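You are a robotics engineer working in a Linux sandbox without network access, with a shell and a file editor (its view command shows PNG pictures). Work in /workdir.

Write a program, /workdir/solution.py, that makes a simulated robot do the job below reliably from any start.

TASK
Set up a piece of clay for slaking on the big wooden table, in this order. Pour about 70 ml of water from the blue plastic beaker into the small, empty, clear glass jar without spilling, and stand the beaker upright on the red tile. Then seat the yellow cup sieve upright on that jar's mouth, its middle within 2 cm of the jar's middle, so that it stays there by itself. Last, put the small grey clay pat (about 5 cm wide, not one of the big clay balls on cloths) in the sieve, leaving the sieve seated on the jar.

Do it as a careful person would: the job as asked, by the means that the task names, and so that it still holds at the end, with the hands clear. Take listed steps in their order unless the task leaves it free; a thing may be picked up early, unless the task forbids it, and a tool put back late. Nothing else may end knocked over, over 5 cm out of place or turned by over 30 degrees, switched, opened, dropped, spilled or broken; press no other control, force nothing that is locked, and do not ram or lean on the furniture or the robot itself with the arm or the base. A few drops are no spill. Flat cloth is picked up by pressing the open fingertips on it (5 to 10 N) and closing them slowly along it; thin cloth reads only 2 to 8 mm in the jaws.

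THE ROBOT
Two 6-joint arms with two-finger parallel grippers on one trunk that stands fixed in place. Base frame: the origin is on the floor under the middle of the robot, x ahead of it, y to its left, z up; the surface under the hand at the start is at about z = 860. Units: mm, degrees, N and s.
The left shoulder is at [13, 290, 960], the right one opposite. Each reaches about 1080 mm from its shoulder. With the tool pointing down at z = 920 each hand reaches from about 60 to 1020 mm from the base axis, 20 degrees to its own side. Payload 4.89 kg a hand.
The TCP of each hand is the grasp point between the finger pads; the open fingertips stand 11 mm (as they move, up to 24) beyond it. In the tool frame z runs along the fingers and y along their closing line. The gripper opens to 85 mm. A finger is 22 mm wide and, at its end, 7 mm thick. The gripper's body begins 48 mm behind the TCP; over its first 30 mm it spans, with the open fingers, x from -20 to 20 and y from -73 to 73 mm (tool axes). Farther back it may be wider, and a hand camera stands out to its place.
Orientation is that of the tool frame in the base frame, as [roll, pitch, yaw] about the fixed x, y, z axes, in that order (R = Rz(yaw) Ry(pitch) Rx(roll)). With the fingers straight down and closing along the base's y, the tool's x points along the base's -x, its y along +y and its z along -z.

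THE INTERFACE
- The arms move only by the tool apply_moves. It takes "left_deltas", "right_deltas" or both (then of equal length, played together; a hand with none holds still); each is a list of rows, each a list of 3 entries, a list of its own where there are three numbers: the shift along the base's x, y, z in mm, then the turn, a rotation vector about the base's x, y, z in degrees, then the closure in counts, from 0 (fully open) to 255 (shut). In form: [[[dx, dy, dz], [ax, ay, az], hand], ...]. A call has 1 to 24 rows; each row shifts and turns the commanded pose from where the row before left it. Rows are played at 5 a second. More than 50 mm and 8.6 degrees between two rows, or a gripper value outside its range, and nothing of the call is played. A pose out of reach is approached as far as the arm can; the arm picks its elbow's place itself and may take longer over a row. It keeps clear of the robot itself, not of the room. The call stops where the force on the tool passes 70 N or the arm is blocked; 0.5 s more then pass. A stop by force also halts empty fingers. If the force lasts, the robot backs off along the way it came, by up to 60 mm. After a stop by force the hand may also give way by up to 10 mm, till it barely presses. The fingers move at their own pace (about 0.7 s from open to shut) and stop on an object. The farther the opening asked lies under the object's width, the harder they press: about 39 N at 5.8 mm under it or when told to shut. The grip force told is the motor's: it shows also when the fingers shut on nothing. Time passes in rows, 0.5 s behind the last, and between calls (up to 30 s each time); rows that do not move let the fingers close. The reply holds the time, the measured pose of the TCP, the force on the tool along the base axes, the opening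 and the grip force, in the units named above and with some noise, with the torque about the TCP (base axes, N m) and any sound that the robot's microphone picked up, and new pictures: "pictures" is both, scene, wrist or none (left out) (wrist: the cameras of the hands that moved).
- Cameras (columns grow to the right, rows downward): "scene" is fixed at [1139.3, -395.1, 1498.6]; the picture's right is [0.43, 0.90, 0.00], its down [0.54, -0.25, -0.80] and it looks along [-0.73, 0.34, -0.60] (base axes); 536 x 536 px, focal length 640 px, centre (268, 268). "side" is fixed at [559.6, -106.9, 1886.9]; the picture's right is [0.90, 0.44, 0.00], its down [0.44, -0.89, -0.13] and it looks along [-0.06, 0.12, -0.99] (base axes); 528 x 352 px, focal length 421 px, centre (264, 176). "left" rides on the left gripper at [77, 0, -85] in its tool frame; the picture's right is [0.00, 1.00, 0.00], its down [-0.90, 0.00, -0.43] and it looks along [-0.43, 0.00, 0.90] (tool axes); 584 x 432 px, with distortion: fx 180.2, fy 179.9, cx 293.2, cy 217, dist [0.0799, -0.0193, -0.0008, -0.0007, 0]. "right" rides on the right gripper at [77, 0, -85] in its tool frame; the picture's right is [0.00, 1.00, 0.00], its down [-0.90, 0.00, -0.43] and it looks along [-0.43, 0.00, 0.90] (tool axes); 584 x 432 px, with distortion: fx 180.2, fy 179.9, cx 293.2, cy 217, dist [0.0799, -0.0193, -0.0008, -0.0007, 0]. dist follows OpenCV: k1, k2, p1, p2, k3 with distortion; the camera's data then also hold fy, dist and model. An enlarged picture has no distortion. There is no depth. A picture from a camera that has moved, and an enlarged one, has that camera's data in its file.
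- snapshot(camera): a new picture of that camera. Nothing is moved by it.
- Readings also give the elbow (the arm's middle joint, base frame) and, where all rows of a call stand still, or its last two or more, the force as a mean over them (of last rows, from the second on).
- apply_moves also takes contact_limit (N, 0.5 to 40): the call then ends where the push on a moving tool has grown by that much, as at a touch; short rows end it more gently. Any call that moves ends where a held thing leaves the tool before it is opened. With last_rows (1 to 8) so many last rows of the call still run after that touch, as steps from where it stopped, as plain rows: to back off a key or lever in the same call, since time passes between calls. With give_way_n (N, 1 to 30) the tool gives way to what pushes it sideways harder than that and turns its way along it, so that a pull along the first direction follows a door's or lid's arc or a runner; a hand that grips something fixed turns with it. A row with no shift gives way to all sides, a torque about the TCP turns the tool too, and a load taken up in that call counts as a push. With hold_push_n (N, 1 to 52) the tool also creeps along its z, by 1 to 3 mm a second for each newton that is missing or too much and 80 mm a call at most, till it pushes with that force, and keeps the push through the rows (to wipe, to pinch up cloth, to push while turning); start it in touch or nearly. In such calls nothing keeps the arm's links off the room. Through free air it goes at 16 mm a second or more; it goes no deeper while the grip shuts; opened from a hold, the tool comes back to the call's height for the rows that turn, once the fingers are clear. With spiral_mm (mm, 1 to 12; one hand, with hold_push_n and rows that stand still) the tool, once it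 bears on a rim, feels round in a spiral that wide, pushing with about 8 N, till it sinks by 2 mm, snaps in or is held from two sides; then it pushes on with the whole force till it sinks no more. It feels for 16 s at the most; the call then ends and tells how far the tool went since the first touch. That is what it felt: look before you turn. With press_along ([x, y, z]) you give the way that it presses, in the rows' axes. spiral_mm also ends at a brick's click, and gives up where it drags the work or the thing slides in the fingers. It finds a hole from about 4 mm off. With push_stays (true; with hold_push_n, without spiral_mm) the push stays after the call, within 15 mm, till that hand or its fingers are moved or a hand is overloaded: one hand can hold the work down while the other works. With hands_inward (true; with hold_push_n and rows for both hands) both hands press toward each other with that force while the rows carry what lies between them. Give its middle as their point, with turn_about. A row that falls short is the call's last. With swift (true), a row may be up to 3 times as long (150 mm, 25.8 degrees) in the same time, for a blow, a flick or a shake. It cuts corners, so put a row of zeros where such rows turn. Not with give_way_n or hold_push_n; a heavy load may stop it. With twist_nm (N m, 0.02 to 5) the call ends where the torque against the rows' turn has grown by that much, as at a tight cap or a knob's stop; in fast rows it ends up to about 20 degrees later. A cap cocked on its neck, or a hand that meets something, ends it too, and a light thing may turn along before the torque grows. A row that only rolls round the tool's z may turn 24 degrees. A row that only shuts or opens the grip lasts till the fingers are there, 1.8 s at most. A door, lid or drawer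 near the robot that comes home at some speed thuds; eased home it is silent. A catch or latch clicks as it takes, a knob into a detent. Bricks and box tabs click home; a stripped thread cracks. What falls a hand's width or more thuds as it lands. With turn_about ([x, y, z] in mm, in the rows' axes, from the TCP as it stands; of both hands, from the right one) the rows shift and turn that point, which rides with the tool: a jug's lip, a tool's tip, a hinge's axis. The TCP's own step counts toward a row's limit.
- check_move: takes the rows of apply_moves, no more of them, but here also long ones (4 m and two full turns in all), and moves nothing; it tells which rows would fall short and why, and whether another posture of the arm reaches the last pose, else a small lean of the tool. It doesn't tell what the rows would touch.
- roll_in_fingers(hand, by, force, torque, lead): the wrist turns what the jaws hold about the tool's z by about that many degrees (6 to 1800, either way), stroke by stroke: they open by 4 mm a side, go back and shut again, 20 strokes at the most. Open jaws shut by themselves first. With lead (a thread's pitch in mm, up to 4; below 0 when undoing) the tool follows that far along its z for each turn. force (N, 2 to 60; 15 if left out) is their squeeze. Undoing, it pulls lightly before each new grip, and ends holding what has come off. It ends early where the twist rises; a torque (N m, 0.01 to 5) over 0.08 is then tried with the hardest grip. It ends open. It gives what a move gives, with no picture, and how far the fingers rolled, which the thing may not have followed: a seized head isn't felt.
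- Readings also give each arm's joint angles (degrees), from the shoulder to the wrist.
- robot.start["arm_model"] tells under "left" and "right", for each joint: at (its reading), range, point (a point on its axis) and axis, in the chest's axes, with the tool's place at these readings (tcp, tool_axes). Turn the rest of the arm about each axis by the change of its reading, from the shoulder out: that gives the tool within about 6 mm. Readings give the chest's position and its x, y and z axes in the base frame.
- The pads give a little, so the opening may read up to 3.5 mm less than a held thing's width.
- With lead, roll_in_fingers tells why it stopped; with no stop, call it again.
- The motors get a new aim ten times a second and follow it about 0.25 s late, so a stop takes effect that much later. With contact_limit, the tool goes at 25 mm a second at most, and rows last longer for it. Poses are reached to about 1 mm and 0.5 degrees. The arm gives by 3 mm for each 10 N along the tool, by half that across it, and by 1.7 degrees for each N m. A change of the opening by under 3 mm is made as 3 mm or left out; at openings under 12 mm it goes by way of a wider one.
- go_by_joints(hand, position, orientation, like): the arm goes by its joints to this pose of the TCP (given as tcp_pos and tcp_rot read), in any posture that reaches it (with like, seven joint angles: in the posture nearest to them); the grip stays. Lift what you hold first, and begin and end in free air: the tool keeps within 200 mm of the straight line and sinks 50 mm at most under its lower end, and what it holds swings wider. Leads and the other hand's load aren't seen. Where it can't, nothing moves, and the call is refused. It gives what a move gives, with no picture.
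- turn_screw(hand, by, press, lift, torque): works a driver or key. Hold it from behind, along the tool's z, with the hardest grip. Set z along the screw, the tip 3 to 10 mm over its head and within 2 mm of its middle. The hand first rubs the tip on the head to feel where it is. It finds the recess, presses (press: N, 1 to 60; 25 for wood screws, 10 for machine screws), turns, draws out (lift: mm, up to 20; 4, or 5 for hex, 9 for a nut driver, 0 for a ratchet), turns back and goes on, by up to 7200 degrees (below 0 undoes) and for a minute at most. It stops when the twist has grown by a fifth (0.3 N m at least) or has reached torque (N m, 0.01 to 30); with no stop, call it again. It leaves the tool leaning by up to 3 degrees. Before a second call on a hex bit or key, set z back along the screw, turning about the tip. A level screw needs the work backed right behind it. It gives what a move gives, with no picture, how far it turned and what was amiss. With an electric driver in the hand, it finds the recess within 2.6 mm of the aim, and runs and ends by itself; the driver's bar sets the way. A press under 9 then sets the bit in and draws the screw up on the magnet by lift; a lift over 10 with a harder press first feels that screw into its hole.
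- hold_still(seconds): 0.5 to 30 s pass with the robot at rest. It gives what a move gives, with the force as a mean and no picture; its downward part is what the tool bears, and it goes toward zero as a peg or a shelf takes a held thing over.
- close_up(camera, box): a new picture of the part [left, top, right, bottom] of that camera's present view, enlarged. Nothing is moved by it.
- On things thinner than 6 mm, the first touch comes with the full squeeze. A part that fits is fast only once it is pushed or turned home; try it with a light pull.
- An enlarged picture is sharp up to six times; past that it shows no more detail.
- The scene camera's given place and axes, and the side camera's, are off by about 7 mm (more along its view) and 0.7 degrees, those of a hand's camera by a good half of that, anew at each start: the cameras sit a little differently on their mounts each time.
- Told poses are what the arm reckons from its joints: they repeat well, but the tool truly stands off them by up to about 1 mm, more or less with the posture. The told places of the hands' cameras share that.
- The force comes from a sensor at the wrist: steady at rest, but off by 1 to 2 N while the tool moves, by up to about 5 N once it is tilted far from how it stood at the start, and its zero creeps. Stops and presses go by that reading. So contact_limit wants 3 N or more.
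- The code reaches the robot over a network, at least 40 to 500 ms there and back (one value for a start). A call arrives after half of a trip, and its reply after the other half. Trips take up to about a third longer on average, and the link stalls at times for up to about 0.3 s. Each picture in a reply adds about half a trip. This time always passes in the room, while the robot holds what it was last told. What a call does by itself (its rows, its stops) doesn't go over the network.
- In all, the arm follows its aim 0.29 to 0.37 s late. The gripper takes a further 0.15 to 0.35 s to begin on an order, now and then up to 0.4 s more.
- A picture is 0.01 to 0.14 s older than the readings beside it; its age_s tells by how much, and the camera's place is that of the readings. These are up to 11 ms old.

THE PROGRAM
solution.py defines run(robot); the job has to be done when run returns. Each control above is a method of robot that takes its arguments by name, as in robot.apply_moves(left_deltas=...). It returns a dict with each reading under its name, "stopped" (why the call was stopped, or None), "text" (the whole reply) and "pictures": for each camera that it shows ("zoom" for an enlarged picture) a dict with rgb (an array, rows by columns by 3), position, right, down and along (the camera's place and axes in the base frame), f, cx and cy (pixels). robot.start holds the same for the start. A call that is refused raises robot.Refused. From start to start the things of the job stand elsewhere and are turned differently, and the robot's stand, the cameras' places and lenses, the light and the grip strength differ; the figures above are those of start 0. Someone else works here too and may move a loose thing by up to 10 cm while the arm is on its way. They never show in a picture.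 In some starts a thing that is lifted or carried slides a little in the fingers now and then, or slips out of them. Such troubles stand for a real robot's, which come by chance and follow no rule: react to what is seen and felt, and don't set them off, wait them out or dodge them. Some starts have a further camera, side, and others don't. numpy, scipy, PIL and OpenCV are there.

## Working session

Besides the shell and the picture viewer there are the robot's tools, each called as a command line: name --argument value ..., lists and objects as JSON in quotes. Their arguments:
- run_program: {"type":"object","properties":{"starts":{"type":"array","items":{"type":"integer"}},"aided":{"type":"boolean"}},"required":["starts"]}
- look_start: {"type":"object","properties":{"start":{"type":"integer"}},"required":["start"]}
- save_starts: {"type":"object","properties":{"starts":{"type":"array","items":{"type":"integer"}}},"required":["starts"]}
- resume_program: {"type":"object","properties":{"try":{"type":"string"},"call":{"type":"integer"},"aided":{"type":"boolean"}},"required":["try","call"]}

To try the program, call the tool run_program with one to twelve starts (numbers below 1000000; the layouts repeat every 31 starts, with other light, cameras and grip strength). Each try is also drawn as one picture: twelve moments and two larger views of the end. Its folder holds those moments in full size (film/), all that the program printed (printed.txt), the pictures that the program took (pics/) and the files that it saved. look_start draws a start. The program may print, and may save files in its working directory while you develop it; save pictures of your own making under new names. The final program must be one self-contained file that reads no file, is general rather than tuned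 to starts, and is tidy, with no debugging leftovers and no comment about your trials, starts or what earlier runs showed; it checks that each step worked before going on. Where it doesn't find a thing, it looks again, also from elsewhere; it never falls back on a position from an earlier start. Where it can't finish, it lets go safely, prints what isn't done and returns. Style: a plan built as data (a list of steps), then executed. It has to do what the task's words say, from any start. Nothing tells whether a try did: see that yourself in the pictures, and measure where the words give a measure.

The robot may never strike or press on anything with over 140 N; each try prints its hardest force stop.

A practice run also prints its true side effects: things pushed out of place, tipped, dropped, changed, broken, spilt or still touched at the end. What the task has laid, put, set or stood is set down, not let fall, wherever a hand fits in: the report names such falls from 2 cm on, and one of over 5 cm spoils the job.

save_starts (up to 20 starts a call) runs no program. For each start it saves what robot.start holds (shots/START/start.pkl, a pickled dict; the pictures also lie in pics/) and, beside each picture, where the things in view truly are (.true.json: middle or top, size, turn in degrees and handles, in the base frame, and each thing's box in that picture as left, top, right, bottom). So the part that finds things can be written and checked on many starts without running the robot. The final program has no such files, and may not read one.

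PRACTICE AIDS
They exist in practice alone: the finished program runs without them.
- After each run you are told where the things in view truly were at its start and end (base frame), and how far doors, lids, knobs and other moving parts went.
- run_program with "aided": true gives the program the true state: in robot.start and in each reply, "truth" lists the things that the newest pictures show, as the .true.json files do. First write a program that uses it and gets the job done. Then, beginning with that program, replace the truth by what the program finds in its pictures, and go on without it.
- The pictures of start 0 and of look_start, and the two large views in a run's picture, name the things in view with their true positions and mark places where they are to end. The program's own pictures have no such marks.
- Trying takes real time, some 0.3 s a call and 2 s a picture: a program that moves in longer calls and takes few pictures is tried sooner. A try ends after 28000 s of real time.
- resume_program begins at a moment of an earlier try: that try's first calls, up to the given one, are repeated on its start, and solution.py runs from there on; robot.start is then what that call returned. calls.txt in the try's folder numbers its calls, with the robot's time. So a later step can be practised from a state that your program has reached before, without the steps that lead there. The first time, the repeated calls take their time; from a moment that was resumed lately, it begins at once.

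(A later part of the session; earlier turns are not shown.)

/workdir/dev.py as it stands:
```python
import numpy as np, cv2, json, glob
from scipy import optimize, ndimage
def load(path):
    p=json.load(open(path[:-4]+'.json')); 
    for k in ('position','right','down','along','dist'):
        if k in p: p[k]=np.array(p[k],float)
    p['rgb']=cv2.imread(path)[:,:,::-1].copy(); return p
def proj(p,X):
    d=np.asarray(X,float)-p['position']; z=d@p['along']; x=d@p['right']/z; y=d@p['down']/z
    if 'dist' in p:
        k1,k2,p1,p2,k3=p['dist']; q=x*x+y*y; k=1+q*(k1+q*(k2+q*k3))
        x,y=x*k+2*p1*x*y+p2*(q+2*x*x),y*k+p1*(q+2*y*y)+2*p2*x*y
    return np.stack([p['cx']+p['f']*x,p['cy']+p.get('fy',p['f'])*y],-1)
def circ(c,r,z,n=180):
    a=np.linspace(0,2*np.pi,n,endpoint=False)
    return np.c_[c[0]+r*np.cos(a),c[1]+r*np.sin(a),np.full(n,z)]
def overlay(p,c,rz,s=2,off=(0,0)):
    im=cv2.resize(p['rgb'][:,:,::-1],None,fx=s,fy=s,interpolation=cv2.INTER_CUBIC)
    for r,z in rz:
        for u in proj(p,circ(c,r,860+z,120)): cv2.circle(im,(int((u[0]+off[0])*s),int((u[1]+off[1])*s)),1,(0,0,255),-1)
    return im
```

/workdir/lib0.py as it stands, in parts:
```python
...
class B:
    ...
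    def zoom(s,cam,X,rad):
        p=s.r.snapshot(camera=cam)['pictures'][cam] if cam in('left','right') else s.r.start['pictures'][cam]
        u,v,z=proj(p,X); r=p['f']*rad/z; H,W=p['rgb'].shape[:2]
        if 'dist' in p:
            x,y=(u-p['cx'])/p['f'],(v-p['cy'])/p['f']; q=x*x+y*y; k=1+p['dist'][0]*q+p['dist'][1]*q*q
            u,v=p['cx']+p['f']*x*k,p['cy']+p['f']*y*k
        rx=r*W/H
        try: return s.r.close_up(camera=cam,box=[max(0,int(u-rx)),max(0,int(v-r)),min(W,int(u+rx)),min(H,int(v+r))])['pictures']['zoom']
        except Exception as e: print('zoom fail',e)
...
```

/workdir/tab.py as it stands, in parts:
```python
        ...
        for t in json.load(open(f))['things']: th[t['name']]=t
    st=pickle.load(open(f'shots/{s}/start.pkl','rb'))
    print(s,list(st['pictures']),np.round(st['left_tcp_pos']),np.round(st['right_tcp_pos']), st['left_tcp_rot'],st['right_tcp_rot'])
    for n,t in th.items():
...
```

View /workdir/v/a.png

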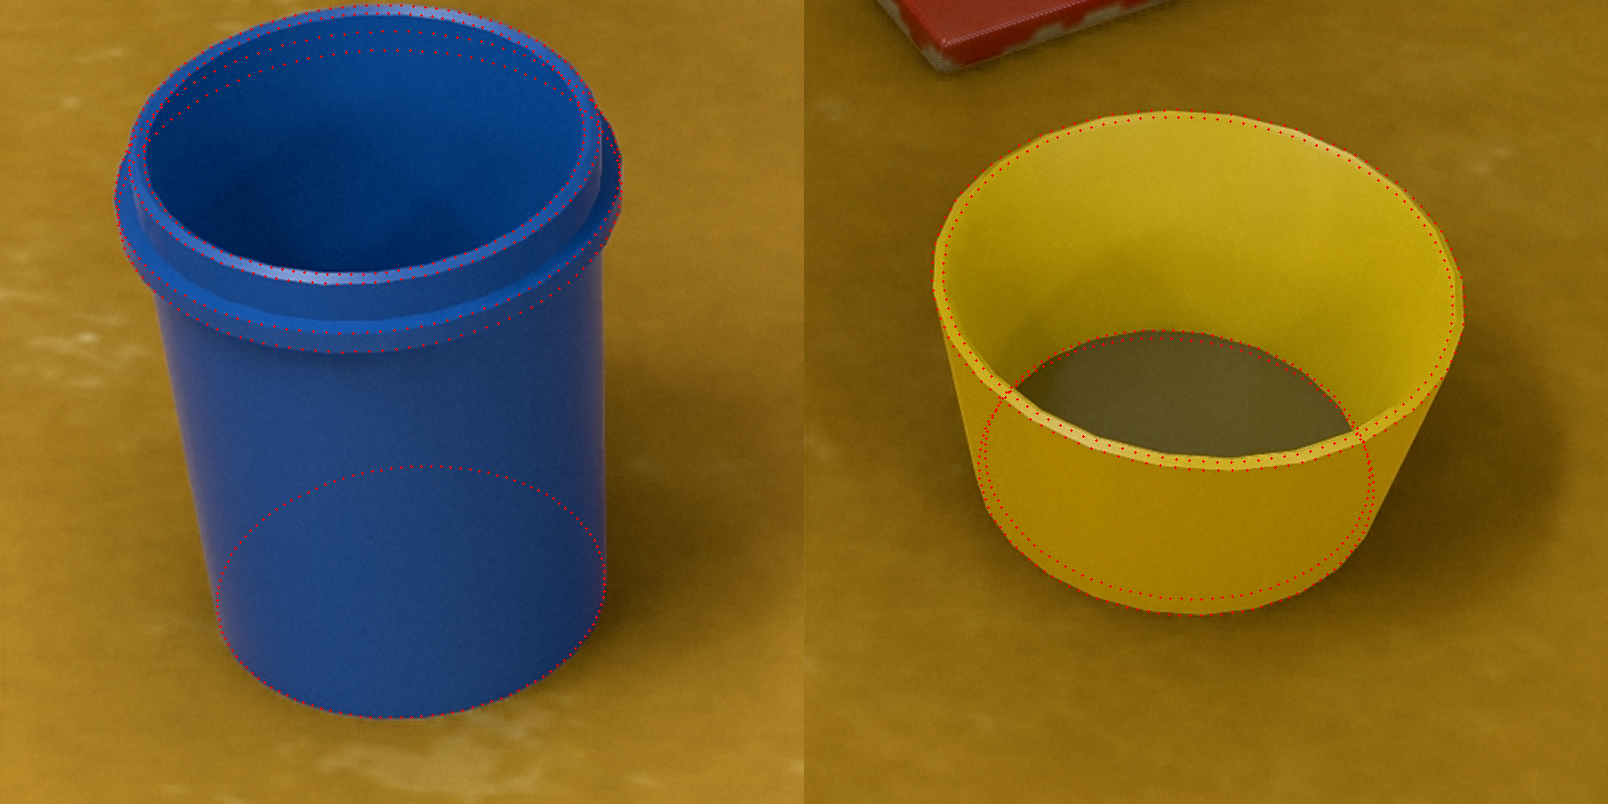

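```bash
cd /workdir; cat > cal_test.py <<'E'
import numpy as np, cv2, glob, time, itertools
from dev import load
from scipy.spatial.transform import Rotation as Rot
from scipy import optimize
TABLE=860.
class View:
    def __init__(s,p,mount=np.zeros(6)):
        s.rgb=p['rgb']; s.f=np.array([p['f'],p.get('fy',p['f'])]); s.c=np.array([p['cx'],p['cy']])
        s.dist=np.array(p.get('dist',np.zeros(5)),float)
        U,_,V=np.linalg.svd(np.c_[p['right'],p['down'],p['along']]); s.M0=U@V; s.C0=np.array(p['position'],float); s.set(mount)
    def set(s,m): s.C=s.C0+s.M0@m[:3]; s.M=s.M0@Rot.from_rotvec(m[3:],degrees=True).as_matrix()
    def project(s,X):
        d=(X-s.C)@s.M; z=np.maximum(d[...,2],1e-3); x,y=d[...,0]/z,d[...,1]/z
        k1,k2,p1,p2,k3=s.dist; q=x*x+y*y; k=1+q*(k1+q*(k2+q*k3))
        uv=np.stack([x*k+2*p1*x*y+p2*(q+2*x*x),y*k+p1*(q+2*y*y)+2*p2*x*y],-1)*s.f+s.c-OFF
        uv[q>4.5]=-1e4
        return uv
    def rect(s,lo,n,step,z,img=None):
        X=np.dstack([*np.meshgrid(lo[0]+step*np.arange(n[0]),lo[1]+step*np.arange(n[1]),indexing='ij'),np.full(n,z)])
        uv=s.project(X).astype(np.float32)
        return cv2.remap(s.rgb if img is None else img,uv[...,0],uv[...,1],cv2.INTER_CUBIC)
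OFF=0.5
def tablemask(rgb):
    h=cv2.cvtColor(cv2.GaussianBlur(rgb,(0,0),1),cv2.COLOR_RGB2HSV_FULL).astype(int)
    ok=(h[...,1]>80)&(h[...,2]>50)&(h[...,0]>10)&(h[...,0]<55)
    return ok&(abs(h[...,0]-np.median(h[...,0][ok]))<8)
def matches(a,b):
    step=1.5; mid=(a.C+b.C)[:2]/2; lo=mid-390; n=(520,520)
    T=[];M=[]
    for v in (a,b):
        g=np.log(v.rgb.astype(np.float32)@np.float32([.2,.4,.4])+20)
        m=cv2.erode(tablemask(v.rgb).astype(np.uint8),np.ones((5,5)))
        r=v.rect(lo,n,step,TABLE,g); T.append(cv2.GaussianBlur(r,(0,0),1.3)-cv2.GaussianBlur(r,(0,0),6))
        M.append(v.rect(lo,n,step,TABLE,m*255)>200)
    h,w=16,9; ok=cv2.erode((M[0]&M[1]).astype(np.uint8),np.ones((2*(h+w)+1,)*2),borderValue=0,borderType=cv2.BORDER_CONSTANT)
    out=[]
    for i in range(30,n[0]-30,20):
        for j in range(30,n[1]-30,20):
            if not ok[i,j]: continue
            c=cv2.matchTemplate(T[1][i-h-w:i+h+w+1,j-h-w:j+h+w+1],T[0][i-h:i+h+1,j-h:j+h+1],cv2.TM_CCOEFF_NORMED)
            u,v=np.unravel_index(c.argmax(),c.shape)
            if c[u,v]<.65 or min(u,v)==0 or max(u,v)==2*w: continue
            du=(c[u-1,v]-c[u+1,v])/(2*(c[u-1,v]+c[u+1,v]-2*c[u,v])); dv=(c[u,v-1]-c[u,v+1])/(2*(c[u,v-1]+c[u,v+1]-2*c[u,v]))
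            A=np.r_[lo+step*np.array([i,j]),TABLE]; B=A+np.r_[step*(u-w+du),step*(v-w+dv),0]
            out.append(np.r_[(A-a.C)@a.M,(B-b.C)@b.M])
    return np.array(out).reshape(-1,6)
def solve(pairs,sz=1.):
    def res(x):
        r=[x[:3]/4,x[3:6]/.4,[x[6]/sz]]
        for a,b,m in pairs:
            P=[]
            for v,d in ((a,m[:,:3]),(b,m[:,3:])):
                v.set(x[:6]); d=d@v.M.T; P.append(v.C[:2]+d[:,:2]*((TABLE+x[6]-v.C[2])/d[:,2:]))
            r.append((P[0]-P[1]).ravel()/1.5)
        return np.concatenate(r)
    o=optimize.least_squares(res,np.zeros(7),loss='soft_l1'); return o.x,np.median(abs(o.fun))*1.5
if __name__=='__main__':
  for OFF in (0.5,0):
    fs=sorted(glob.glob('runs/004_start1/pics/*right.png')); V=[View(load(f)) for f in fs]
    t=time.time(); P={}
    for i,j in itertools.combinations(range(len(V)),2):
        m=matches(V[i],V[j])
        if len(m)>5: P[i,j]=(V[i],V[j],m)
    print(time.time()-t,{k:len(v[2]) for k,v in P.items()})
    np.set_printoptions(precision=2,suppress=True)
    print('all',*solve(list(P.values()),10)); print('all',*solve(list(P.values()),.01))
    for S in ((0,2),(0,4),(0,2,6),(0,6,8),(0,8,9),(0,6,8,9,10,11),(1,2),(3,4)):
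        print(S,*solve([v for k,v in P.items() if k[0] in S and k[1] in S],.1))
E
python3 cal_test.py
```

```text
10.523027181625366 {(0, 1): 110, (0, 2): 96, (0, 3): 118, (0, 4): 75, (0, 5): 95, (0, 6): 97, (0, 7): 53, (0, 8): 57, (0, 9): 21, (0, 10): 30, (0, 11): 48, (1, 2): 69, (1, 3): 70, (1, 4): 43, (1, 5): 59, (1, 6): 42, (1, 7): 11, (1, 8): 14, (2, 3): 49, (2, 4): 15, (2, 5): 19, (2, 6): 50, (2, 7): 26, (2, 8): 43, (3, 4): 67, (3, 5): 87, (3, 6): 98, (3, 7): 16, (3, 8): 18, (3, 9): 18, (3, 10): 79, (3, 11): 68, (4, 5): 40, (4, 6): 71, (4, 7): 26, (4, 8): 16, (4, 9): 30, (4, 10): 14, (4, 11): 17, (5, 6): 97, (5, 7): 95, (5, 8): 58, (5, 9): 83, (5, 10): 106, (5, 11): 70, (6, 7): 93, (6, 8): 90, (6, 9): 83, (6, 10): 55, (6, 11): 19, (7, 8): 104, (7, 9): 58, (7, 10): 40, (7, 11): 15, (8, 9): 59, (9, 10): 83, (9, 11): 26, (10, 11): 88}
all [-3.38 -2.31  7.76  0.48  0.2   0.32 -0.82] 0.3777177125148228
all [-3.45 -2.28  7.39  0.48  0.2   0.32 -0.42] 0.37056341300854
(0, 2) [-2.46 -1.97  5.8   0.4   0.16  0.07  0.  ] 0.18280467908505216
(0, 4) [-3.07 -2.19  7.07  0.39  0.18  0.16  0.  ] 0.18789568282409164
(0, 2, 6) [-3.02 -2.35  6.8   0.41  0.17  0.27  0.  ] 0.16974888128549992
(0, 6, 8) [-2.28 -2.04  7.5   0.43  0.09  0.39  0.  ] 0.16509092188874774
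(0, 8, 9) [-3.05 -4.04  7.74  0.3   0.17  0.13 -0.73] 0.3644083961603286
(0, 6, 8, 9, 10, 11) [-2.77 -2.54  7.78  0.51  0.2   0.42 -1.4 ] 0.5055530256674956
(1, 2) [-3.33  0.46  0.62  0.39  0.23  0.1   0.  ] 0.13925283510582176
(3, 4) [-3.63  0.21  0.67  0.36  0.31  0.12  0.  ] 0.1356819985928155
10.99387812614441 {(0, 1): 111, (0, 2): 98, (0, 3): 116, (0, 4): 79, (0, 5): 96, (0, 6): 119, (0, 7): 51, (0, 8): 80, (0, 9): 30, (0, 10): 33, (0, 11): 52, (1, 2): 67, (1, 3): 70, (1, 4): 52, (1, 5): 59, (1, 6): 80, (1, 7): 20, (1, 8): 31, (1, 11): 16, (2, 3): 43, (2, 4): 18, (2, 5): 19, (2, 6): 59, (2, 7): 26, (2, 8): 52, (3, 4): 67, (3, 5): 87, (3, 6): 97, (3, 7): 30, (3, 8): 25, (3, 9): 20, (3, 10): 85, (3, 11): 71, (4, 5): 40, (4, 6): 75, (4, 7): 26, (4, 8): 20, (4, 9): 33, (4, 10): 14, (4, 11): 14, (5, 6): 99, (5, 7): 96, (5, 8): 58, (5, 9): 92, (5, 10): 106, (5, 11): 69, (6, 7): 97, (6, 8): 92, (6, 9): 90, (6, 10): 55, (6, 11): 19, (7, 8): 104, (7, 9): 86, (7, 10): 69, (7, 11): 18, (8, 9): 60, (9, 10): 84, (9, 11): 25, (10, 11): 88}
all [-2.65 -1.95  7.74  0.4   0.21  0.31 -0.94] 0.4347081158801984
all [-2.71 -1.92  7.39  0.39  0.21  0.31 -0.56] 0.4278309974945955
(0, 2) [-2.03 -2.51  7.92  0.33  0.24  0.1   0.  ] 0.1419501160334562
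(0, 4) [-1.96 -1.71  8.06  0.31  0.2   0.15  0.  ] 0.21148755047875056
(0, 2, 6) [-2.12 -1.5   6.95  0.37  0.16  0.24  0.  ] 0.21219897766249574
(0, 6, 8) [-1.59 -1.11  7.39  0.4   0.11  0.37  0.  ] 0.18577844933679444
(0, 8, 9) [-2.91 -2.96  7.52  0.34  0.31  0.19 -1.51] 0.3485240080034657
(0, 6, 8, 9, 10, 11) [-1.71 -1.95  7.82  0.43  0.17  0.4  -1.6 ] 0.5027442170103598
(1, 2) [-2.14  0.82  0.66  0.33  0.18  0.08  0.  ] 0.12558865340395187
(3, 4) [-2.75  0.38  0.89  0.28  0.29  0.12  0.  ] 0.1891762897241165
```

```bash
cd /workdir; python3 - <<'E'
import cal_test as c, numpy as np, cv2, glob
from dev import load
fs=sorted(glob.glob('runs/004_start1/pics/*right.png'))[1:]
for f in fs:
    k=int(f.split('/')[-1][:3]); z=load(f.replace('%03d_right'%k,'%03d_zoom'%(k+1))); w=load(f)
    a=c.View(w); b=c.View(z)
    H,W=z['rgb'].shape[:2]; u,v=np.meshgrid(np.arange(W)+.5,np.arange(H)+.5)
    d=np.dstack([(u-b.c[0])/b.f[0],(v-b.c[1])/b.f[1],np.ones_like(u)])@a.M.T*100+a.C
    uv=a.project(d).astype(np.float32)
    g=cv2.remap(w['rgb'],uv[...,0],uv[...,1],cv2.INTER_CUBIC)
    A=cv2.GaussianBlur(g[...,2].astype(np.float32)-g[...,0],(0,0),3);B=cv2.GaussianBlur(z['rgb'][...,2].astype(np.float32)-z['rgb'][...,0],(0,0),4)
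    _,M=cv2.findTransformECC(A,B,np.eye(2,3,dtype=np.float32),cv2.MOTION_TRANSLATION)
    print(k,round(z['f']/w['f'],2),(M[:,2]*w['f']/z['f']).round(2),w['position'],z['position'],w['along'],z['along'])
print({k:v for k,v in z.items() if k!='rgb'})
# column place
p=load('shots/0/pics/000_scene.png')
for s,uv in ((0,(202,183)),(1,(309,143))):
    p=load(f'shots/{s}/pics/000_scene.png'); d=p['along']+(uv[0]-p['cx'])/p['f']*p['right']+(uv[1]-p['cy'])/p['f']*p['down']
    print([(p['position']+d*(z-p['position'][2])/d[2]).round() for z in (860,800)])
import pickle
for s in range(0,40,3):
    st=pickle.load(open(f'shots/{s}/start.pkl','rb')); p=st['pictures']['right']
    from scipy.spatial.transform import Rotation as Rot
    R=Rot.from_euler('xyz',st['right_tcp_rot'],degrees=True).as_matrix()
    print(s,((p['position']-st['right_tcp_pos'])@R).round(1),(p['along']@R).round(3),p['f'],p['cx'],p['cy'],p['rgb'].shape,p['dist'],st['arm_model']['right']['point'][0],st['chest position'],st['right_finger_gap'])
E
```

```text
3 3.46 [-0.14 -0.14] [ 398.8 -117.5 1129.5] [ 398.8 -117.4 1129.5] [ 0.4309 -0.002  -0.9024] [ 0.4312 -0.0019 -0.9023]
7 3.46 [-0.11 -0.31] [ 398.3 -117.  1129.7] [ 398.4 -117.  1129.7] [ 0.0054 -0.4314 -0.9022] [ 0.0054 -0.4315 -0.9021]
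10 3.88 [-0.17 -0.11] [ 450.9  150.3 1129.6] [ 451.   150.2 1129.6] [ 0.4302 -0.0048 -0.9028] [ 0.4305 -0.0047 -0.9026]
14 3.88 [ 0.11 -0.16] [ 450.4  150.5 1129.2] [ 450.3  150.6 1129.1] [ 0.0046 -0.4326 -0.9015] [ 0.0046 -0.4328 -0.9015]
18 3.98 [0.03 0.02] [ 631.6  146.2 1128. ] [ 631.5  146.2 1128.1] [ 0.438  -0.0043 -0.8989] [ 0.4379 -0.0047 -0.899 ]
21 4.03 [-0.02 -0.13] [ 635.   146.8 1129.8] [ 635.   146.8 1129.7] [-0.0028 -0.4278 -0.9039] [-0.0028 -0.4279 -0.9038]
25 4.22 [-0.32  0.09] [ 746.   -64.3 1129.7] [ 746.   -64.6 1129.8] [ 4.279e-01 -3.000e-04 -9.038e-01] [ 4.275e-01 -2.000e-04 -9.040e-01]
29 3.8 [ 0.11 -0.01] [ 806.1  -64.1 1129.7] [ 806.1  -64.  1129.7] [-0.0026 -0.4297 -0.9029] [-0.0025 -0.4298 -0.9029]
34 3.68 [ 0.21 -3.18] [ 746.5 -160.9 1068.4] [ 747.  -161.8 1064.3] [ 0.2727  0.4251 -0.8632] [ 0.267   0.4252 -0.8648]
41 4.1 [-0.33  0.22] [ 577.2   46.7 1081. ] [ 577.9   46.8 1081. ] [ 0.2424  0.4342 -0.8676] [ 0.2428  0.4343 -0.8674]
48 4.28 [0.08 0.11] [ 449.4   35.5 1103.6] [ 449.4   35.6 1103.8] [ 0.0009  0.4918 -0.8707] [ 0.0009  0.4916 -0.8708]
{'position': array([ 449.4,   35.6, 1103.8]), 'right': array([ 1.e+00, -8.e-04,  6.e-04]), 'down': array([-4.000e-04, -8.708e-01, -4.916e-01]), 'along': array([ 0.0009,  0.4916, -0.8708]), 'f': 771.3, 'cx': 292.6, 'cy': 192.7, 'age_s': 0.104}
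[array([ 42., -27., 860.]), array([-61.,   8., 800.])]
[array([  4.,  10., 860.]), array([-96.,  -5., 800.])]
0 [ 76.9   0.2 -84.5] [-0.428  0.001  0.904] 180.2 293.2 217.0 (432, 584, 3) [ 0.0799 -0.0193 -0.0008 -0.0007  0.    ] [60.0, -420.0, 0.0] [0.1, 0.1, 959.8] 85.3
3 [ 76.4   0.2 -84.4] [-0.43   0.001  0.903] 180.2 293.2 217.0 (432, 584, 3) [ 0.0799 -0.0193 -0.0008 -0.0007  0.    ] [60.0, -420.0, 0.0] [-0.0, 0.0, 960.1] 85.2
6 [ 77.4  -0.1 -84.3] [-0.429  0.001  0.903] 180.2 293.2 217.0 (432, 584, 3) [ 0.0799 -0.0193 -0.0008 -0.0007  0.    ] [60.0, -420.0, 0.0] [0.0, -0.0, 960.1] 85.0
9 [ 77.2   0.1 -84.5] [-0.43   0.     0.903] 180.2 293.2 217.0 (432, 584, 3) [ 0.0799 -0.0193 -0.0008 -0.0007  0.    ] [60.0, -420.0, 0.0] [0.0, 0.1, 960.0] 85.1
12 [ 76.9  -0.3 -84.5] [-0.431 -0.001  0.903] 180.2 293.2 217.0 (432, 584, 3) [ 0.0799 -0.0193 -0.0008 -0.0007  0.    ] [60.0, -420.0, 0.0] [-0.1, -0.0, 960.0] 85.3
15 [ 76.5   0.5 -84.5] [-0.431  0.     0.903] 180.2 293.2 217.0 (432, 584, 3) [ 0.0799 -0.0193 -0.0008 -0.0007  0.    ] [60.0, -420.0, 0.0] [-0.0, 0.2, 960.0] 85.2
18 [ 77.   -0.6 -84.4] [-0.43  -0.     0.903] 180.2 293.2 217.0 (432, 584, 3) [ 0.0799 -0.0193 -0.0008 -0.0007  0.    ] [60.0, -420.0, 0.0] [-0.1, 0.1, 959.9] 85.1
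21 [ 77.    0.2 -84.4] [-0.43  -0.     0.903] 180.2 293.2 217.0 (432, 584, 3) [ 0.0799 -0.0193 -0.0008 -0.0007  0.    ] [60.0, -420.0, 0.0] [-0.0, -0.0, 960.0] 85.2
24 [ 76.6  -0.3 -84.6] [-0.43   0.001  0.903] 180.2 293.2 217.0 (432, 584, 3) [ 0.0799 -0.0193 -0.0008 -0.0007  0.    ] [60.0, -420.0, 0.0] [0.1, -0.1, 960.1] 85.2
27 [ 77.    0.2 -84.5] [-0.431  0.002  0.902] 180.2 293.2 217.0 (432, 584, 3) [ 0.0799 -0.0193 -0.0008 -0.0007  0.    ] [60.0, -420.0, 0.0] [0.0, 0.0, 960.1] 85.3
30 [ 76.5   0.5 -84.3] [-0.431 -0.     0.902] 180.2 293.2 217.0 (432, 584, 3) [ 0.0799 -0.0193 -0.0008 -0.0007  0.    ] [60.0, -420.0, 0.0] [-0.0, -0.0, 960.0] 85.2
33 [ 76.9   0.7 -84.4] [-0.43   0.     0.903] 180.2 293.2 217.0 (432, 584, 3) [ 0.0799 -0.0193 -0.0008 -0.0007  0.    ] [60.0, -420.0, 0.0] [0.1, -0.0, 960.1] 85.1
36 [ 76.5  -0.  -84.6] [-0.43  -0.001  0.903] 180.2 293.2 217.0 (432, 584, 3) [ 0.0799 -0.0193 -0.0008 -0.0007  0.    ] [60.0, -420.0, 0.0] [0.0, -0.0, 960.0] 85.2
39 [ 76.4   0.2 -84.6] [-0.431  0.002  0.902] 180.2 293.2 217.0 (432, 584, 3) [ 0.0799 -0.0193 -0.0008 -0.0007  0.    ] [60.0, -420.0, 0.0] [0.1, 0.0, 960.0] 85.1
```

```bash
cd /workdir; mkdir -p src; cat > src/a_head.py <<'E'
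"""Set up clay for slaking: pour 70 ml into the jar, seat the sieve on it, put the clay pat in the sieve.

Units are mm, degrees and ml.  A tool pose is the 6-vector (x, y, z, heading, roll, pitch): the heading is
the bearing of the hand camera's side of the tool, roll and pitch lean the tool away from straight down.
"""
import itertools
import math

import cv2
import numpy as np
from scipy import ndimage, optimize
from scipy.spatial.transform import Rotation

TABLE = 860.0
UP = np.array([0.0, 0.0, 1.0])
DOSE = 70.0

# Outlines of the round things, as (radius, height) rings from the foot up.
PROFILES = {
    "beaker": ((35.0, 0.0), (42.8, 88.0), (42.8, 92.2), (39.8, 100.0)),
    "jar": ((40.0, 0.0), (40.0, 45.0), (36.5, 58.0)),
    "sieve": ((35.0, 0.0), (45.8, 46.0)),
    "pat": ((17.0, 0.0), (24.0, 5.0), (26.3, 14.0), (24.0, 23.0), (17.0, 28.0)),
    "tile": ((55.0, 0.0), (55.0, 9.0)),
}
RADIUS = {name: max(r for r, _ in rings) for name, rings in PROFILES.items()}
HEIGHT = {name: rings[-1][1] for name, rings in PROFILES.items()}


class Setback(Exception):
    """A step did not work out."""


def bearing(degrees):
    return np.array([math.cos(math.radians(degrees)), math.sin(math.radians(degrees)), 0.0])


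def unit(v):
    return v / np.linalg.norm(v, axis=-1, keepdims=True)


def dot(a, b):
    return np.sum(a * b, axis=-1)


def turn(vector):
    return Rotation.from_rotvec(vector, degrees=True).as_matrix()


def swing(a, b):
    """The shortest rotation vector that takes direction a to direction b."""
    axis = np.cross(a, b)
    size = np.linalg.norm(axis)
    return axis * math.degrees(math.atan2(size, a @ b)) / max(size, 1e-9)

E
cat > src/c_arm.py <<'E'

# ------------------------------------------------------------------------------------ arms and motion

TOOL_DOWN = np.diag([1.0, -1.0, -1.0])
COLUMN = np.array([[-70.0, 0.0, z, 45.0] for z in range(860, 1500, 50)])
HAND_BALLS = np.array([[0, 0, -88, 36], [0, 0, -120, 40], [0, 0, -160, 42], [0, 0, -200, 42], [0, 0, -242, 45],
                       [0, 0, -275, 42], [77, 0, -90, 25], [-42, 0, -92, 24]], float)


def tool_axes(poses):
    poses = np.asarray(poses, float)
    zero = np.zeros_like(poses[..., 3])
    heading = turn(np.stack([zero, zero, poses[..., 3]], -1))
    return heading @ turn(np.stack([poses[..., 4], poses[..., 5], zero], -1)) @ TOOL_DOWN


def shifted(pose, shift):
    return np.r_[pose[:3] + shift, pose[3:]]


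def line(*poses):
    """A finely sampled path through the poses."""
    path = [poses[0]]
    for a, b in zip(poses, poses[1:]):
        count = math.ceil(max(np.linalg.norm((b - a)[:3]) / 20, np.linalg.norm((b - a)[3:]) / 5, 1))
        path.extend(np.linspace(a, b, count + 1)[1:])
    return np.array(path)


def finger_balls(gap):
    rows = [(gap / 2 + 4, 2, 13), (gap / 2 + 6, -18, 14), (gap / 2 + 18, -40, 16), (gap / 4 + 38, -66, 17)]
    return np.array([[0, side * y, z, r] for y, z, r in rows for side in (1, -1)], float)


class Arm:
    """Closed-form kinematics of one arm in its elbow-up posture, with its links as balls."""

    def __init__(self, start, name):
        model = start["arm_model"][name]
        point, axis = np.array(model["point"]), np.array(model["axis"])
        self.name = name
        self.side = axis[0][2]
        self.base = point[0] + start["chest position"]
        self.ranges = np.array(model["range"])[[1, 3, 4, 6]] + [[4, -4], [10, -8], [6, -6], [6, -6]]
        self.upper = np.linalg.norm(np.cross(point[3] - point[1], axis[1]))
        self.fore = np.linalg.norm(point[4] - point[3])
        self.offset = (point[5] - point[0]) @ axis[1]
        self.link = (point[6] - point[5]) @ axis[5]
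        self.tool = np.linalg.norm(model["tcp"] - point[5] - self.link * axis[5])

    def solve(self, position, axes):
        """For many tool poses: whether each is in reach, the plane's bearing, the last joint, the links' balls."""
        x, z = axes[:, :, 0], axes[:, :, 2]
        wrist = position - self.tool * z
        out = wrist - self.base
        span = np.hypot(out[:, 0], out[:, 1])
        plane = np.arctan2(out[:, 1], out[:, 0]) - np.arcsin(np.clip(self.offset / span, -1, 1))
        ahead = np.c_[np.cos(plane), np.sin(plane), 0 * plane]
        across = np.cross(UP, ahead)
        link = unit(np.cross(z, across))
        knee = wrist - self.link * link
        end = knee - self.offset * across
        r, h = dot(end - self.base, ahead), (end - self.base)[:, 2]
        bend = np.arccos(np.clip((r * r + h * h - self.upper ** 2 - self.fore ** 2) / (2 * self.upper * self.fore), -1, 1))
        lift = np.arctan2(r, h) - np.arctan2(self.fore * np.sin(bend), self.upper + self.fore * np.cos(bend))
        flex = lift + bend + np.pi / 2 - np.arctan2(dot(link, ahead), link[:, 2])
        twist = np.arctan2(dot(np.cross(x, link), z), -dot(link, x))
        joints = np.degrees(np.c_[lift, bend, flex, twist])
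        reached = np.all((joints > self.ranges[:, 0]) & (joints < self.ranges[:, 1]), axis=1)
        reached &= (span > abs(self.offset) + 90) & (abs(dot(z, across)) < 0.93) & (abs(plane) < 1.6)
        elbow = self.base + self.upper * (ahead * np.sin(lift)[:, None] + UP * np.cos(lift)[:, None])

        def balls(a, b, count, radius):
            centres = np.linspace(a, b, count, axis=1)
            return np.dstack([centres, np.full(centres.shape[:2], radius)])

        shoulder = self.base + 0 * elbow
        upper = np.hstack([balls(shoulder - 80 * UP, shoulder, 2, 70), balls(shoulder, elbow, 8, 60)
                           + np.c_[self.offset * across, 0 * span][:, None]])
        wrists = np.hstack([balls(wrist - 50 * link, knee - 35 * link, 3, 44),
                            balls(knee, end - 25 * self.side * across, 4, 45)])
        return reached, np.degrees(plane), joints[:, 3], upper, balls(elbow, end, 9, 43), wrists

    def pose_of(self, position, axes):
        """The pose vector of a tool frame, its heading unwrapped to the last joint's range."""
        lean = swing(-UP, axes[:, 2])
        x = turn(-lean) @ axes[:, 0]
        heading = math.degrees(math.atan2(x[1], x[0]))
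        _, plane, twist, *_ = self.solve(position[None], axes[None])
        heading += 360 * round((plane[0] + 180 - twist[0] - heading) / 360)
        return np.r_[position, heading, (turn(-heading * UP) @ lean)[:2]]

    def pose(self, position, heading, roll=0.0, pitch=0.0):
        return self.pose_of(np.asarray(position, float), tool_axes([0, 0, 0, heading, roll, pitch]))


def gaps_between(a, b):
    """The least gap between two sets of balls, pose by pose."""
    distance = np.linalg.norm(a[:, :, None, :3] - b[:, None, :, :3], axis=-1)
    return (distance - a[:, :, None, 3] - b[:, None, :, 3]).min(axis=(1, 2))

E
cat > src/d_room.py <<'E'

class Room:
    """What stands on the table: the job's things as cylinders, all else as a hull carved from the views."""

    CELL = 10.0
    CORNER = np.array([190.0, -850.0, TABLE + 10])
    SHAPE = (90, 170, 20)

    def __init__(self):
        self.feet = {}
        self.unseen = np.ones(self.SHAPE, bool)
        self.cells = self.CORNER + self.CELL * np.moveaxis(np.indices(self.SHAPE), 0, -1)
        self.field = None

    def carve(self, view):
        """Cells through which a view shows bare table are empty."""
        self.unseen[self.unseen] = view.sample(view.bare_table(3).astype(np.float32), self.cells[self.unseen]) < 0.9

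    def settle(self):
        """Turn the hull into a distance field, leaving out the job's things and what has no support."""
        solid = self.unseen.copy()
        for name, foot in self.feet.items():
            solid[np.linalg.norm(self.cells[:, :, 0, :2] - foot[:2], axis=-1) < RADIUS[name] + 25] = False
        solid[:, :, 0] = ndimage.binary_opening(solid[:, :, 0], np.ones((2, 2)))
        for k in range(1, self.SHAPE[2]):
            solid[:, :, k] &= ndimage.binary_dilation(solid[:, :, k - 1], iterations=2)
        solid = np.pad(solid, ((0, 0), (0, 0), (0, 15)))
        self.field = ndimage.distance_transform_edt(~solid) * self.CELL - self.CELL / 2

    def gaps(self, balls, ignore=()):
        """The gap between each ball and the nearest thing other than the table."""
        index = (balls[..., :3] - self.CORNER) / self.CELL
        inside = np.clip(index, 0, np.array(self.field.shape) - 1)
        gap = ndimage.map_coordinates(self.field, np.moveaxis(inside, -1, 0), order=1)
        gap = np.hypot(np.maximum(gap, 0), np.linalg.norm(index - inside, axis=-1) * self.CELL)
        for name, foot in self.feet.items():
            if name not in ignore:
                beside = np.linalg.norm(balls[..., :2] - foot[:2], axis=-1) - RADIUS[name]
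                above = balls[..., 2] - foot[2] - HEIGHT[name]
                gap = np.minimum(gap, np.hypot(np.maximum(beside, 0), np.maximum(above, 0)))
        return gap - balls[..., 3]

E
cat > src/b_view.py <<'E'

# --------------------------------------------------------------------------------------------- seeing

class View:
    """A picture with its camera; the mount's error is a shift and a turn in the camera's own axes."""

    def __init__(self, picture, mount):
        self.rgb = np.ascontiguousarray(picture["rgb"])
        self.focal = np.array([picture["f"], picture.get("fy", picture["f"])])
        self.centre = np.array([picture["cx"], picture["cy"]]) - 0.5
        self.dist = np.array(picture.get("dist", np.zeros(5)), float)
        left, _, right = np.linalg.svd(np.c_[picture["right"], picture["down"], picture["along"]])
        self.told = np.array(picture["position"], float), left @ right
        self.correct(mount)

    def correct(self, mount):
        position, axes = self.told
        self.position = position + axes @ mount[:3]
        self.axes = axes @ turn(mount[3:])

    def project(self, points):
        local = (points - self.position) @ self.axes
        depth = np.maximum(local[..., 2], 1e-3)
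        x, y = local[..., 0] / depth, local[..., 1] / depth
        k1, k2, p1, p2, k3 = self.dist
        q = x * x + y * y
        gain = 1 + q * (k1 + q * (k2 + q * k3))
        pixels = np.stack([x * gain + 2 * p1 * x * y + p2 * (q + 2 * x * x),
                           y * gain + 2 * p2 * x * y + p1 * (q + 2 * y * y)], -1) * self.focal + self.centre
        pixels[q > 4.5] = -1e4
        return pixels

    def sample(self, image, points, outside=0.0):
        pixels = self.project(points)
        return ndimage.map_coordinates(image, [pixels[..., 1], pixels[..., 0]], order=1, cval=outside)

    def top_down(self, image, grid):
        pixels = self.project(grid).astype(np.float32)
        return cv2.remap(image, pixels[..., 0], pixels[..., 1], cv2.INTER_LINEAR)

    def bare_table(self, margin):
        hue, saturation, value = cv2.split(cv2.cvtColor(cv2.GaussianBlur(self.rgb, (0, 0), 0.8), cv2.COLOR_RGB2HSV_FULL))
        wood = (saturation > 80) & (value > 45) & (hue > 10) & (hue < 55)
        if wood.any():
            wood &= abs(hue - np.median(hue[wood])) < 9
        return cv2.erode(wood.astype(np.uint8), np.ones((margin, margin), np.uint8))


def level_grid(middle, reach, step, z):
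    offsets = np.arange(-reach, reach + step / 2, step)
    x, y = np.meshgrid(middle[0] + offsets, middle[1] + offsets, indexing="ij")
    return np.dstack([x, y, np.full_like(x, z)])


def grain_matches(a, b):
    """Rays, in each camera's own axes, to spots of the table's grain that both views show."""
    step, half, slack = 1.5, 16, 10
    grid = level_grid((a.position + b.position) / 2, 390, step, TABLE)
    grains, shown = [], []
    for view in (a, b):
        grey = view.top_down(np.log(view.rgb.astype(np.float32) @ np.float32([0.2, 0.4, 0.4]) + 20), grid)
        grains.append(cv2.GaussianBlur(grey, (0, 0), 1.3) - cv2.GaussianBlur(grey, (0, 0), 6))
        shown.append(view.top_down(view.bare_table(5) * 255, grid) > 200)
    wide = half + slack
    usable = ndimage.minimum_filter(shown[0] & shown[1], 2 * wide + 1, mode="constant")
    rays = []
    for i, j in np.argwhere(usable[::18, ::18]) * 18:
        score = cv2.matchTemplate(grains[1][i - wide:i + wide + 1, j - wide:j + wide + 1],
                                  grains[0][i - half:i + half + 1, j - half:j + half + 1], cv2.TM_CCOEFF_NORMED)
        u, v = np.unravel_index(score.argmax(), score.shape)
        if score[u, v] > 0.6 and min(u, v) > 0 and max(u, v) < 2 * slack:
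            shift = [u + peak_offset(*score[u - 1:u + 2, v]) - slack, v + peak_offset(*score[u, v - 1:v + 2]) - slack, 0]
            rays.append([(grid[i, j] - a.position) @ a.axes, (grid[i, j] + step * np.array(shift) - b.position) @ b.axes])
    return np.reshape(rays, (-1, 2, 3))


def peak_offset(before, at, after):
    return (before - after) / np.minimum(2 * (before + after - 2 * at), -1e-9)


def mount_error(views):
    """The camera mount's error that makes the table's grain agree between the views."""
    pairs = [(a, b, grain_matches(a, b)) for a, b in itertools.combinations(views, 2)]

    def misfit(mount):
        for view in views:
            view.correct(mount)
        parts = [mount[:3] / 4, mount[3:] / 0.4]
        for a, b, rays in pairs:
            spots = []
            for view, ray in ((a, rays[:, 0]), (b, rays[:, 1])):
                ray = ray @ view.axes.T
                spots.append(view.position[:2] + ray[:, :2] * (TABLE - view.position[2]) / ray[:, 2:])
            parts.append((spots[0] - spots[1]).ravel() / 1.5)
        return np.concatenate(parts)

    mount = optimize.least_squares(misfit, np.zeros(6), loss="soft_l1").x
    misfit(mount)
    return mount, sum(len(rays) for _, _, rays in pairs)

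E
cat > src/e_hand.py <<'E'

class Hand:
    """One arm with its camera: plans collision-free paths, plays them and takes pictures."""

    BRISK, CAREFUL, SLOW = (45.0, 8.0), (28.0, 7.0), (8.0, 2.0)

    def __init__(self, robot, name, room):
        self.robot, self.name, self.room = robot, name, room
        self.arm = Arm(robot.start, name)
        self.reply = robot.start
        self.closure = 0
        self.mount = np.zeros(6)
        self.other = None
        self.load = np.zeros((0, 4))

    def reading(self, key):
        return np.array(self.reply[f"{self.name}_{key}"], float)

    @property
    def frame(self):
        return self.reading("tcp_pos"), Rotation.from_euler("xyz", self.reading("tcp_rot"), degrees=True).as_matrix()

    @property
    def pose(self):
        return self.arm.pose_of(*self.frame)

    def balls(self, poses, gap=85.0, load=None):
        position, axes = poses[:, :3], tool_axes(poses)
        reached, _, twist, upper, fore, wrists = self.arm.solve(position, axes)

        def placed(local):
            centres = position[:, None] + local[:, :3] @ axes.transpose(0, 2, 1)
            return np.dstack([centres, np.broadcast_to(local[:, 3], centres.shape[:2])])

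        tips = placed(np.vstack([finger_balls(gap), self.load if load is None else load]))
        return reached.all() and np.all(abs(np.diff(twist)) < 90), upper, fore, np.hstack([wrists, placed(HAND_BALLS)]), tips

    def clearance(self, path, ignore=(), gap=85.0, load=None):
        """The least gap along a path, very negative if it is out of reach; fingers and load may meet `ignore`."""
        reached, upper, fore, body, tips = self.balls(path, gap, load)
        if not reached:
            return -1000.0
        links, front = np.hstack([fore, body]), np.hstack([body, tips])
        other = np.hstack([*self.other.balls(self.other.pose[None])[1:], COLUMN[None]])
        return min(self.room.gaps(links, set(ignore) - {"jar"}).min(), self.room.gaps(tips, ignore).min() + 10,
                   (body[..., 2] - body[..., 3]).min() - TABLE, gaps_between(front, upper).min() - 10,
                   gaps_between(np.hstack([upper, fore, front]), other).min() - 20)

    def route(self, start, goal, **options):
        """The lowest path with room to spare that rises, swings round the arm's base and sinks; and its gap."""
        best = None, -math.inf
        for rise in (0, 30, 60, 100, 150):
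            level = line(start, goal)
            ends = np.array([start, goal])[:, :2] - self.arm.base[:2]
            span = np.linspace(*np.linalg.norm(ends, axis=1), len(level))
            angle = np.linspace(*np.arctan2(ends[:, 1], ends[:, 0]), len(level))
            level[:, :2] = self.arm.base[:2] + span[:, None] * np.c_[np.cos(angle), np.sin(angle)]
            level[:, 2] = np.maximum(level[:, 2], min(start[2], goal[2]) + rise)
            path = line(start, *level, goal)
            gap = self.clearance(path, **options)
            if gap > best[1] + 3:
                best = path, gap
            if gap > 35:
                break
        return best

    def travel(self, goal, pace=None, **options):
        path, gap = self.route(self.pose, goal, **options)
        if gap < min(5.0, self.clearance(self.pose[None], **options) - 2):
            raise Setback(f"the {self.name} arm has no free way")
        self.follow(path, pace or (self.CAREFUL if len(self.load) else self.BRISK))

    def rows(self, path, pace):
        """Calls of at most 24 rows along a path, each easing in and out."""
        turns = Rotation.from_matrix(tool_axes(path))
        steps = np.maximum(np.linalg.norm(np.diff(path[:, :3], axis=0), axis=1) / pace[0],
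                           np.degrees((turns[1:] * turns[:-1].inv()).magnitude()) / pace[1])
        clock = np.r_[0, np.cumsum(steps + 1e-9)]
        calls = math.ceil(clock[-1] / 21)
        count = math.ceil(clock[-1] / calls) + 2
        speed = np.minimum(np.minimum(np.arange(count), np.arange(count)[::-1]) + 1, 3)
        if speed.max() / speed.sum() * clock[-1] / calls > 1:
            speed = np.ones(count)
        for k in range(calls):
            times = (k + np.r_[0, np.cumsum(speed)] / speed.sum()) * clock[-1] / calls
            poses = np.array([np.interp(times, clock, column) for column in path.T]).T
            turns = Rotation.from_matrix(tool_axes(poses))
            yield [[shift.tolist(), rotation.tolist(), self.closure] for shift, rotation in
                   zip(np.diff(poses[:, :3], axis=0), (turns[1:] * turns[:-1].inv()).as_rotvec(degrees=True))]

    def play(self, rows, **options):
        self.reply = self.robot.apply_moves(**{f"{self.name}_deltas": rows}, pictures="none", **options)
        return self.reply["stopped"]

    def follow(self, path, pace):
        for rows in self.rows(path, pace):
            stopped = self.play(rows)
            if stopped:
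                raise Setback(stopped)
        if np.linalg.norm(self.frame[0] - path[-1, :3]) > 8:
            raise Setback(f"the {self.name} hand fell short of its aim")

    def move(self, goal, pace):
        self.follow(line(self.pose, goal), pace)

    def grip(self, gap):
        """Drive the fingers toward an opening and return the one they come to."""
        self.closure = int(np.clip(round(255 * (1 - gap / 85.0)), 0, 255))
        self.play([[[0, 0, 0], [0, 0, 0], self.closure]] * 3)
        return float(self.reading("finger_gap"))

    def rest(self, seconds):
        self.reply = self.robot.hold_still(seconds=seconds)

    def look(self):
        self.rest(0.5)
        return View(self.robot.snapshot(camera=self.name)["pictures"][self.name], self.mount)

    def zoom(self, view, points):
        """An enlarged picture of the part of the present view that holds the points."""
        size = np.array(view.rgb.shape[1::-1], float)
        pixels = np.clip(view.project(points).reshape(-1, 2), 0, size)
        half = size * np.clip(np.max(np.ptp(pixels, axis=0) / size), 1 / 6, 1) / 2
        middle = np.clip((pixels.min(axis=0) + pixels.max(axis=0)) / 2, half, size - half)
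        box = [int(round(edge)) for edge in (*(middle - half), *(middle + half))]
        return View(self.robot.close_up(camera=self.name, box=box)["pictures"]["zoom"], self.mount)

E
cat > src/x_exp1.py <<'E'

def ring(c,r,z,n=48):
    a=np.linspace(0,2*np.pi,n,endpoint=False)
    return np.c_[c[0]+r*np.cos(a),c[1]+r*np.sin(a),np.full(n,z)]
def truth(robot,reply=None):
    out={}
    for t in robot.start['truth']+(reply or {}).get('truth',[]):
        for k in ('beaker','jar','sieve','pat','tile'):
            if t['name'].split()[-1]==k and (k!='jar' or 'slip' in t['name']): out[k]=np.r_[t['centre'][:2],t['foot_top_z'][0]]
    return out
def scene_zoom(robot,X,rad,cam='scene'):
    v=View(robot.start['pictures'][cam],np.zeros(6)); u=v.project(np.array([X],float))[0]; r=v.focal[0]*rad/np.linalg.norm(X-v.position)
    H,W=v.rgb.shape[:2]
    try: robot.close_up(camera=cam,box=[int(max(0,u[0]-r)),int(max(0,u[1]-r)),int(min(W,u[0]+r)),int(min(H,u[1]+r))])
    except Exception as e: print(e)
def pour_pose(arm,jar,az,th,grip_t):
    R0=tool_axes([0,0,0,az,0,-50]); d=bearing(az)
    lip_t=grip_t+R0.T@(100*UP+38.5*d)
    t=math.radians(th)
    h=min(100*math.cos(t)+5*math.sin(t), 30/math.tan(max(t-.05,.01)))+12
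    L=jar+(58+h)*UP-12*d
    R=turn(np.cross(UP,d)*th)@R0
    return arm.pose_of(L-R@lip_t,R)
def run(robot):
    import time,pickle
    room=Room(); L=Hand(robot,'left',room); H=Hand(robot,'right',room); L.other=H; H.other=L
    for h in (L,H): room.carve(View(robot.start['pictures'][h.name],h.mount))
    room.settle()
    L.travel(L.arm.pose([468,610,1230],200))
    views=[View(robot.start['pictures']['right'],H.mount)]
    for p in ([470,-470,1230,180],[600,-130,1180,270],[380,-30,1200,180],[600,20,1150,90]):
        H.travel(H.arm.pose(p[:3],p[3])); views.append(H.look()); print(H.pose.round(1),H.reading('joint angles'))
    t=time.time(); H.mount,n=mount_error(views); print(H.mount.round(2),n,time.time()-t)
    for v in views: room.carve(v)
    room.feet=truth(robot); room.settle(); np.save('field.npy',room.field)
    b=room.feet['beaker']; jar=room.feet['jar']
    def grasp(az):
        g=H.arm.pose(b+55*UP,az,0,-50); g=shifted(g,-4*tool_axes(g)[:,2])
        pre=shifted(g,-60*bearing(az)); return line(shifted(pre,100*UP),pre,g,shifted(g,90*UP)),pre,g
    sc={az:H.clearance(grasp(az)[0],ignore=['beaker']) for az in range(0,360,15)}; print({k:round(v) for k,v in sc.items()})
    az=max(sc,key=lambda a:min(sc[a],35)-abs(a-90)/100)
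    path,pre,g=grasp(az)
    H.travel(path[0]); v=H.look(); H.zoom(v,ring(b,60,950))
    H.move(pre,H.CAREFUL); v=H.look(); H.zoom(v,ring(b,55,950))
    H.move(g,H.SLOW); v=H.look(); H.zoom(v,ring(b,50,950)); print('at grasp',H.pose.round(1),g.round(1),truth(robot,H.reply)['beaker'],b)
    scene_zoom(robot,b+60*UP,110)
    H.rest(2); f0=H.reading('mean force')
    print('gap',H.grip(0),H.reading('grasp_force'),H.reading('ft_force'),H.reply['stopped']); v=H.look(); H.zoom(v,ring(b,50,950))
    print(H.reading('finger_gap'),truth(robot,H.reply)['beaker'])
    grip_t=tool_axes(g).T@(b-g[:3])
    H.move(shifted(g,90*UP),H.CAREFUL); H.rest(2); print('weight',H.reading('mean force')-f0)
    del room.feet['beaker']
    def see():
        v=H.look(); p,R=H.frame; top=p+R@grip_t+R@tool_axes([0,0,0,0,0,-50]).T@(95*UP)
        H.zoom(v,top+np.r_[np.eye(3),-np.eye(3)]*48)
    see()
    def pp(az,a,b_): return np.array([pour_pose(H.arm,jar,az,t,grip_t) for t in np.linspace(a,b_,max(2,int(abs(a-b_)/2)))])
    sc={az:H.clearance(pp(az,0,85),ignore=['jar']) for az in range(0,360,15)}; print({k:round(v) for k,v in sc.items()})
    az=max(sc,key=lambda a:min(sc[a],35)-abs(a-80)/100)
    H.travel(pp(az,0,1)[0],H.CAREFUL)
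    def weigh(tag):
        H.rest(1); H.rest(2); print(tag,H.reply['clock'],H.reading('mean force'),[t for t in H.reply['truth'] if 'beaker' in t['name']][:1] if tag=='up' else '', H.reply['text'].split('clock')[0])
    weigh('up'); see()
    for th in (52,58,62,66,70,74):
        H.follow(pp(az,0,40),H.CAREFUL); weigh(40)
        H.follow(pp(az,40,th),(8,1.5))
        see(); scene_zoom(robot,jar+70*UP,90)
        H.rest(3); see()
        H.follow(pp(az,th,40),(8,3)); weigh(40); 
        H.follow(pp(az,40,0),H.CAREFUL); weigh(('up',th)); see()
E
cat src/a_head.py src/b_view.py src/c_arm.py src/d_room.py src/e_hand.py src/x_exp1.py > solution.py; python3 - <<'E'
import solution as S, pickle, numpy as np, time
class F: pass
r=F(); r.start=pickle.load(open('shots/1/start.pkl','rb'))
room=S.Room(); L=S.Hand(r,'left',room); H=S.Hand(r,'right',room); L.other=H; H.other=L
for h in (L,H):
    print(vars(h.arm)); print(h.pose,h.reading('joint angles'),h.reading('elbow'))
    o=h.arm.solve(h.pose[None,:3],S.tool_axes(h.pose[None])); print(o[:3],o[4][0,0])
t=time.time()
for h in (L,H): room.carve(S.View(r.start['pictures'][h.name],h.mount))
room.settle(); print(time.time()-t)
p=H.arm.pose([590.1,69.1,969.7],60.2,0,-55.4); print(p,H.arm.solve(p[None,:3],S.tool_axes(p[None]))[:3])
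t=time.time(); path,gap=L.route(L.pose,L.arm.pose([468,610,1230],200)); print(gap,len(path),time.time()-t)
path,gap=H.route(H.pose,H.arm.pose([470,-470,1230],270)); print(gap); print([np.round([x[0]+x[1] for x in c],1) for c in H.rows(path,H.BRISK)])
E
```

```text
{'name': 'left', 'side': np.float64(-1.0), 'base': array([ 60.1, 419.9, 960. ]), 'ranges': array([[ -91.,  108.],
       [  12.,  156.],
       [ -60.,  267.],
       [-169.,  169.]]), 'upper': np.float64(425.0150559057809), 'fore': np.float64(391.98936210055496), 'offset': np.float64(-134.00751), 'link': np.float64(100.00539), 'tool': np.float64(242.00005979991997)}
[ 4.83900000e+02  2.82800000e+02  1.19020000e+03  1.79900000e+02
  8.59299058e-22 -1.97901604e-40] [ 0.4 -8.6  0.  91.  82.4 90.   0.4] [  -4.1  413.1 1380.2]
(array([ True]), array([-0.41760158]), array([-0.31760158])) [  -3.64171852  420.36459117 1380.20777625   43.        ]
{'name': 'right', 'side': np.float64(1.0), 'base': array([  60.1, -420.1,  960. ]), 'ranges': array([[ -91.,  108.],
       [  12.,  156.],
       [ -60.,  267.],
       [-169.,  169.]]), 'upper': np.float64(424.981852645352), 'fore': np.float64(391.94123283982253), 'offset': np.float64(133.97222000000002), 'link': np.float64(-99.94649), 'tool': np.float64(242.14003781134446)}
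[ 4.65100000e+02 -9.53000000e+01  1.18160000e+03  1.79900000e+02
 -8.59299058e-22  1.97901604e-40] [23.8  1.6  0.  82.8 84.4 90.  23.9] [  68.1 -409.2 1385. ]
(array([ True]), array([23.77382338]), array([23.87382338])) [ 264.2540799  -330.16871501 1321.72233926   43.        ]
0.1634054183959961
[ 5.90100000e+02  6.91000000e+01  9.69700000e+02  6.02000000e+01
 -1.25483841e-15 -5.54000000e+01] (array([ True]), array([21.7573178]), array([155.73621682]))
142.68128458665007 20 0.00499415397644043
114.17227607330523
[array([[  4.6, -10.9,   1.3,  -0. ,  -0. ,   2.5],
       [  8.7, -21.8,   2.7,  -0. ,  -0. ,   5. ],
       [ 10.9, -33. ,   4. ,  -0. ,  -0. ,   7.5],
       [  8.4, -33.1,   4. ,  -0. ,  -0. ,   7.5],
       [  5.9, -33.1,   4. ,  -0. ,  -0. ,   7.5],
       [  3.6, -32.9,   4. ,  -0. ,  -0. ,   7.5],
       [  1. , -32.4,   4. ,  -0. ,  -0. ,   7.5],
       [ -1.1, -31.9,   4. ,  -0. ,  -0. ,   7.5],
       [ -3.5, -31.1,   4. ,  -0. ,  -0. ,   7.5],
       [ -5.5, -30.3,   4. ,  -0. ,  -0. ,   7.5],
       [ -7.5, -29.3,   4. ,  -0. ,  -0. ,   7.5],
       [ -9.5, -28.1,   4. ,  -0. ,  -0. ,   7.5],
       [ -7.3, -18. ,   2.7,  -0. ,  -0. ,   5. ],
       [ -3.9,  -8.9,   1.3,  -0. ,  -0. ,   2.5]])]
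```

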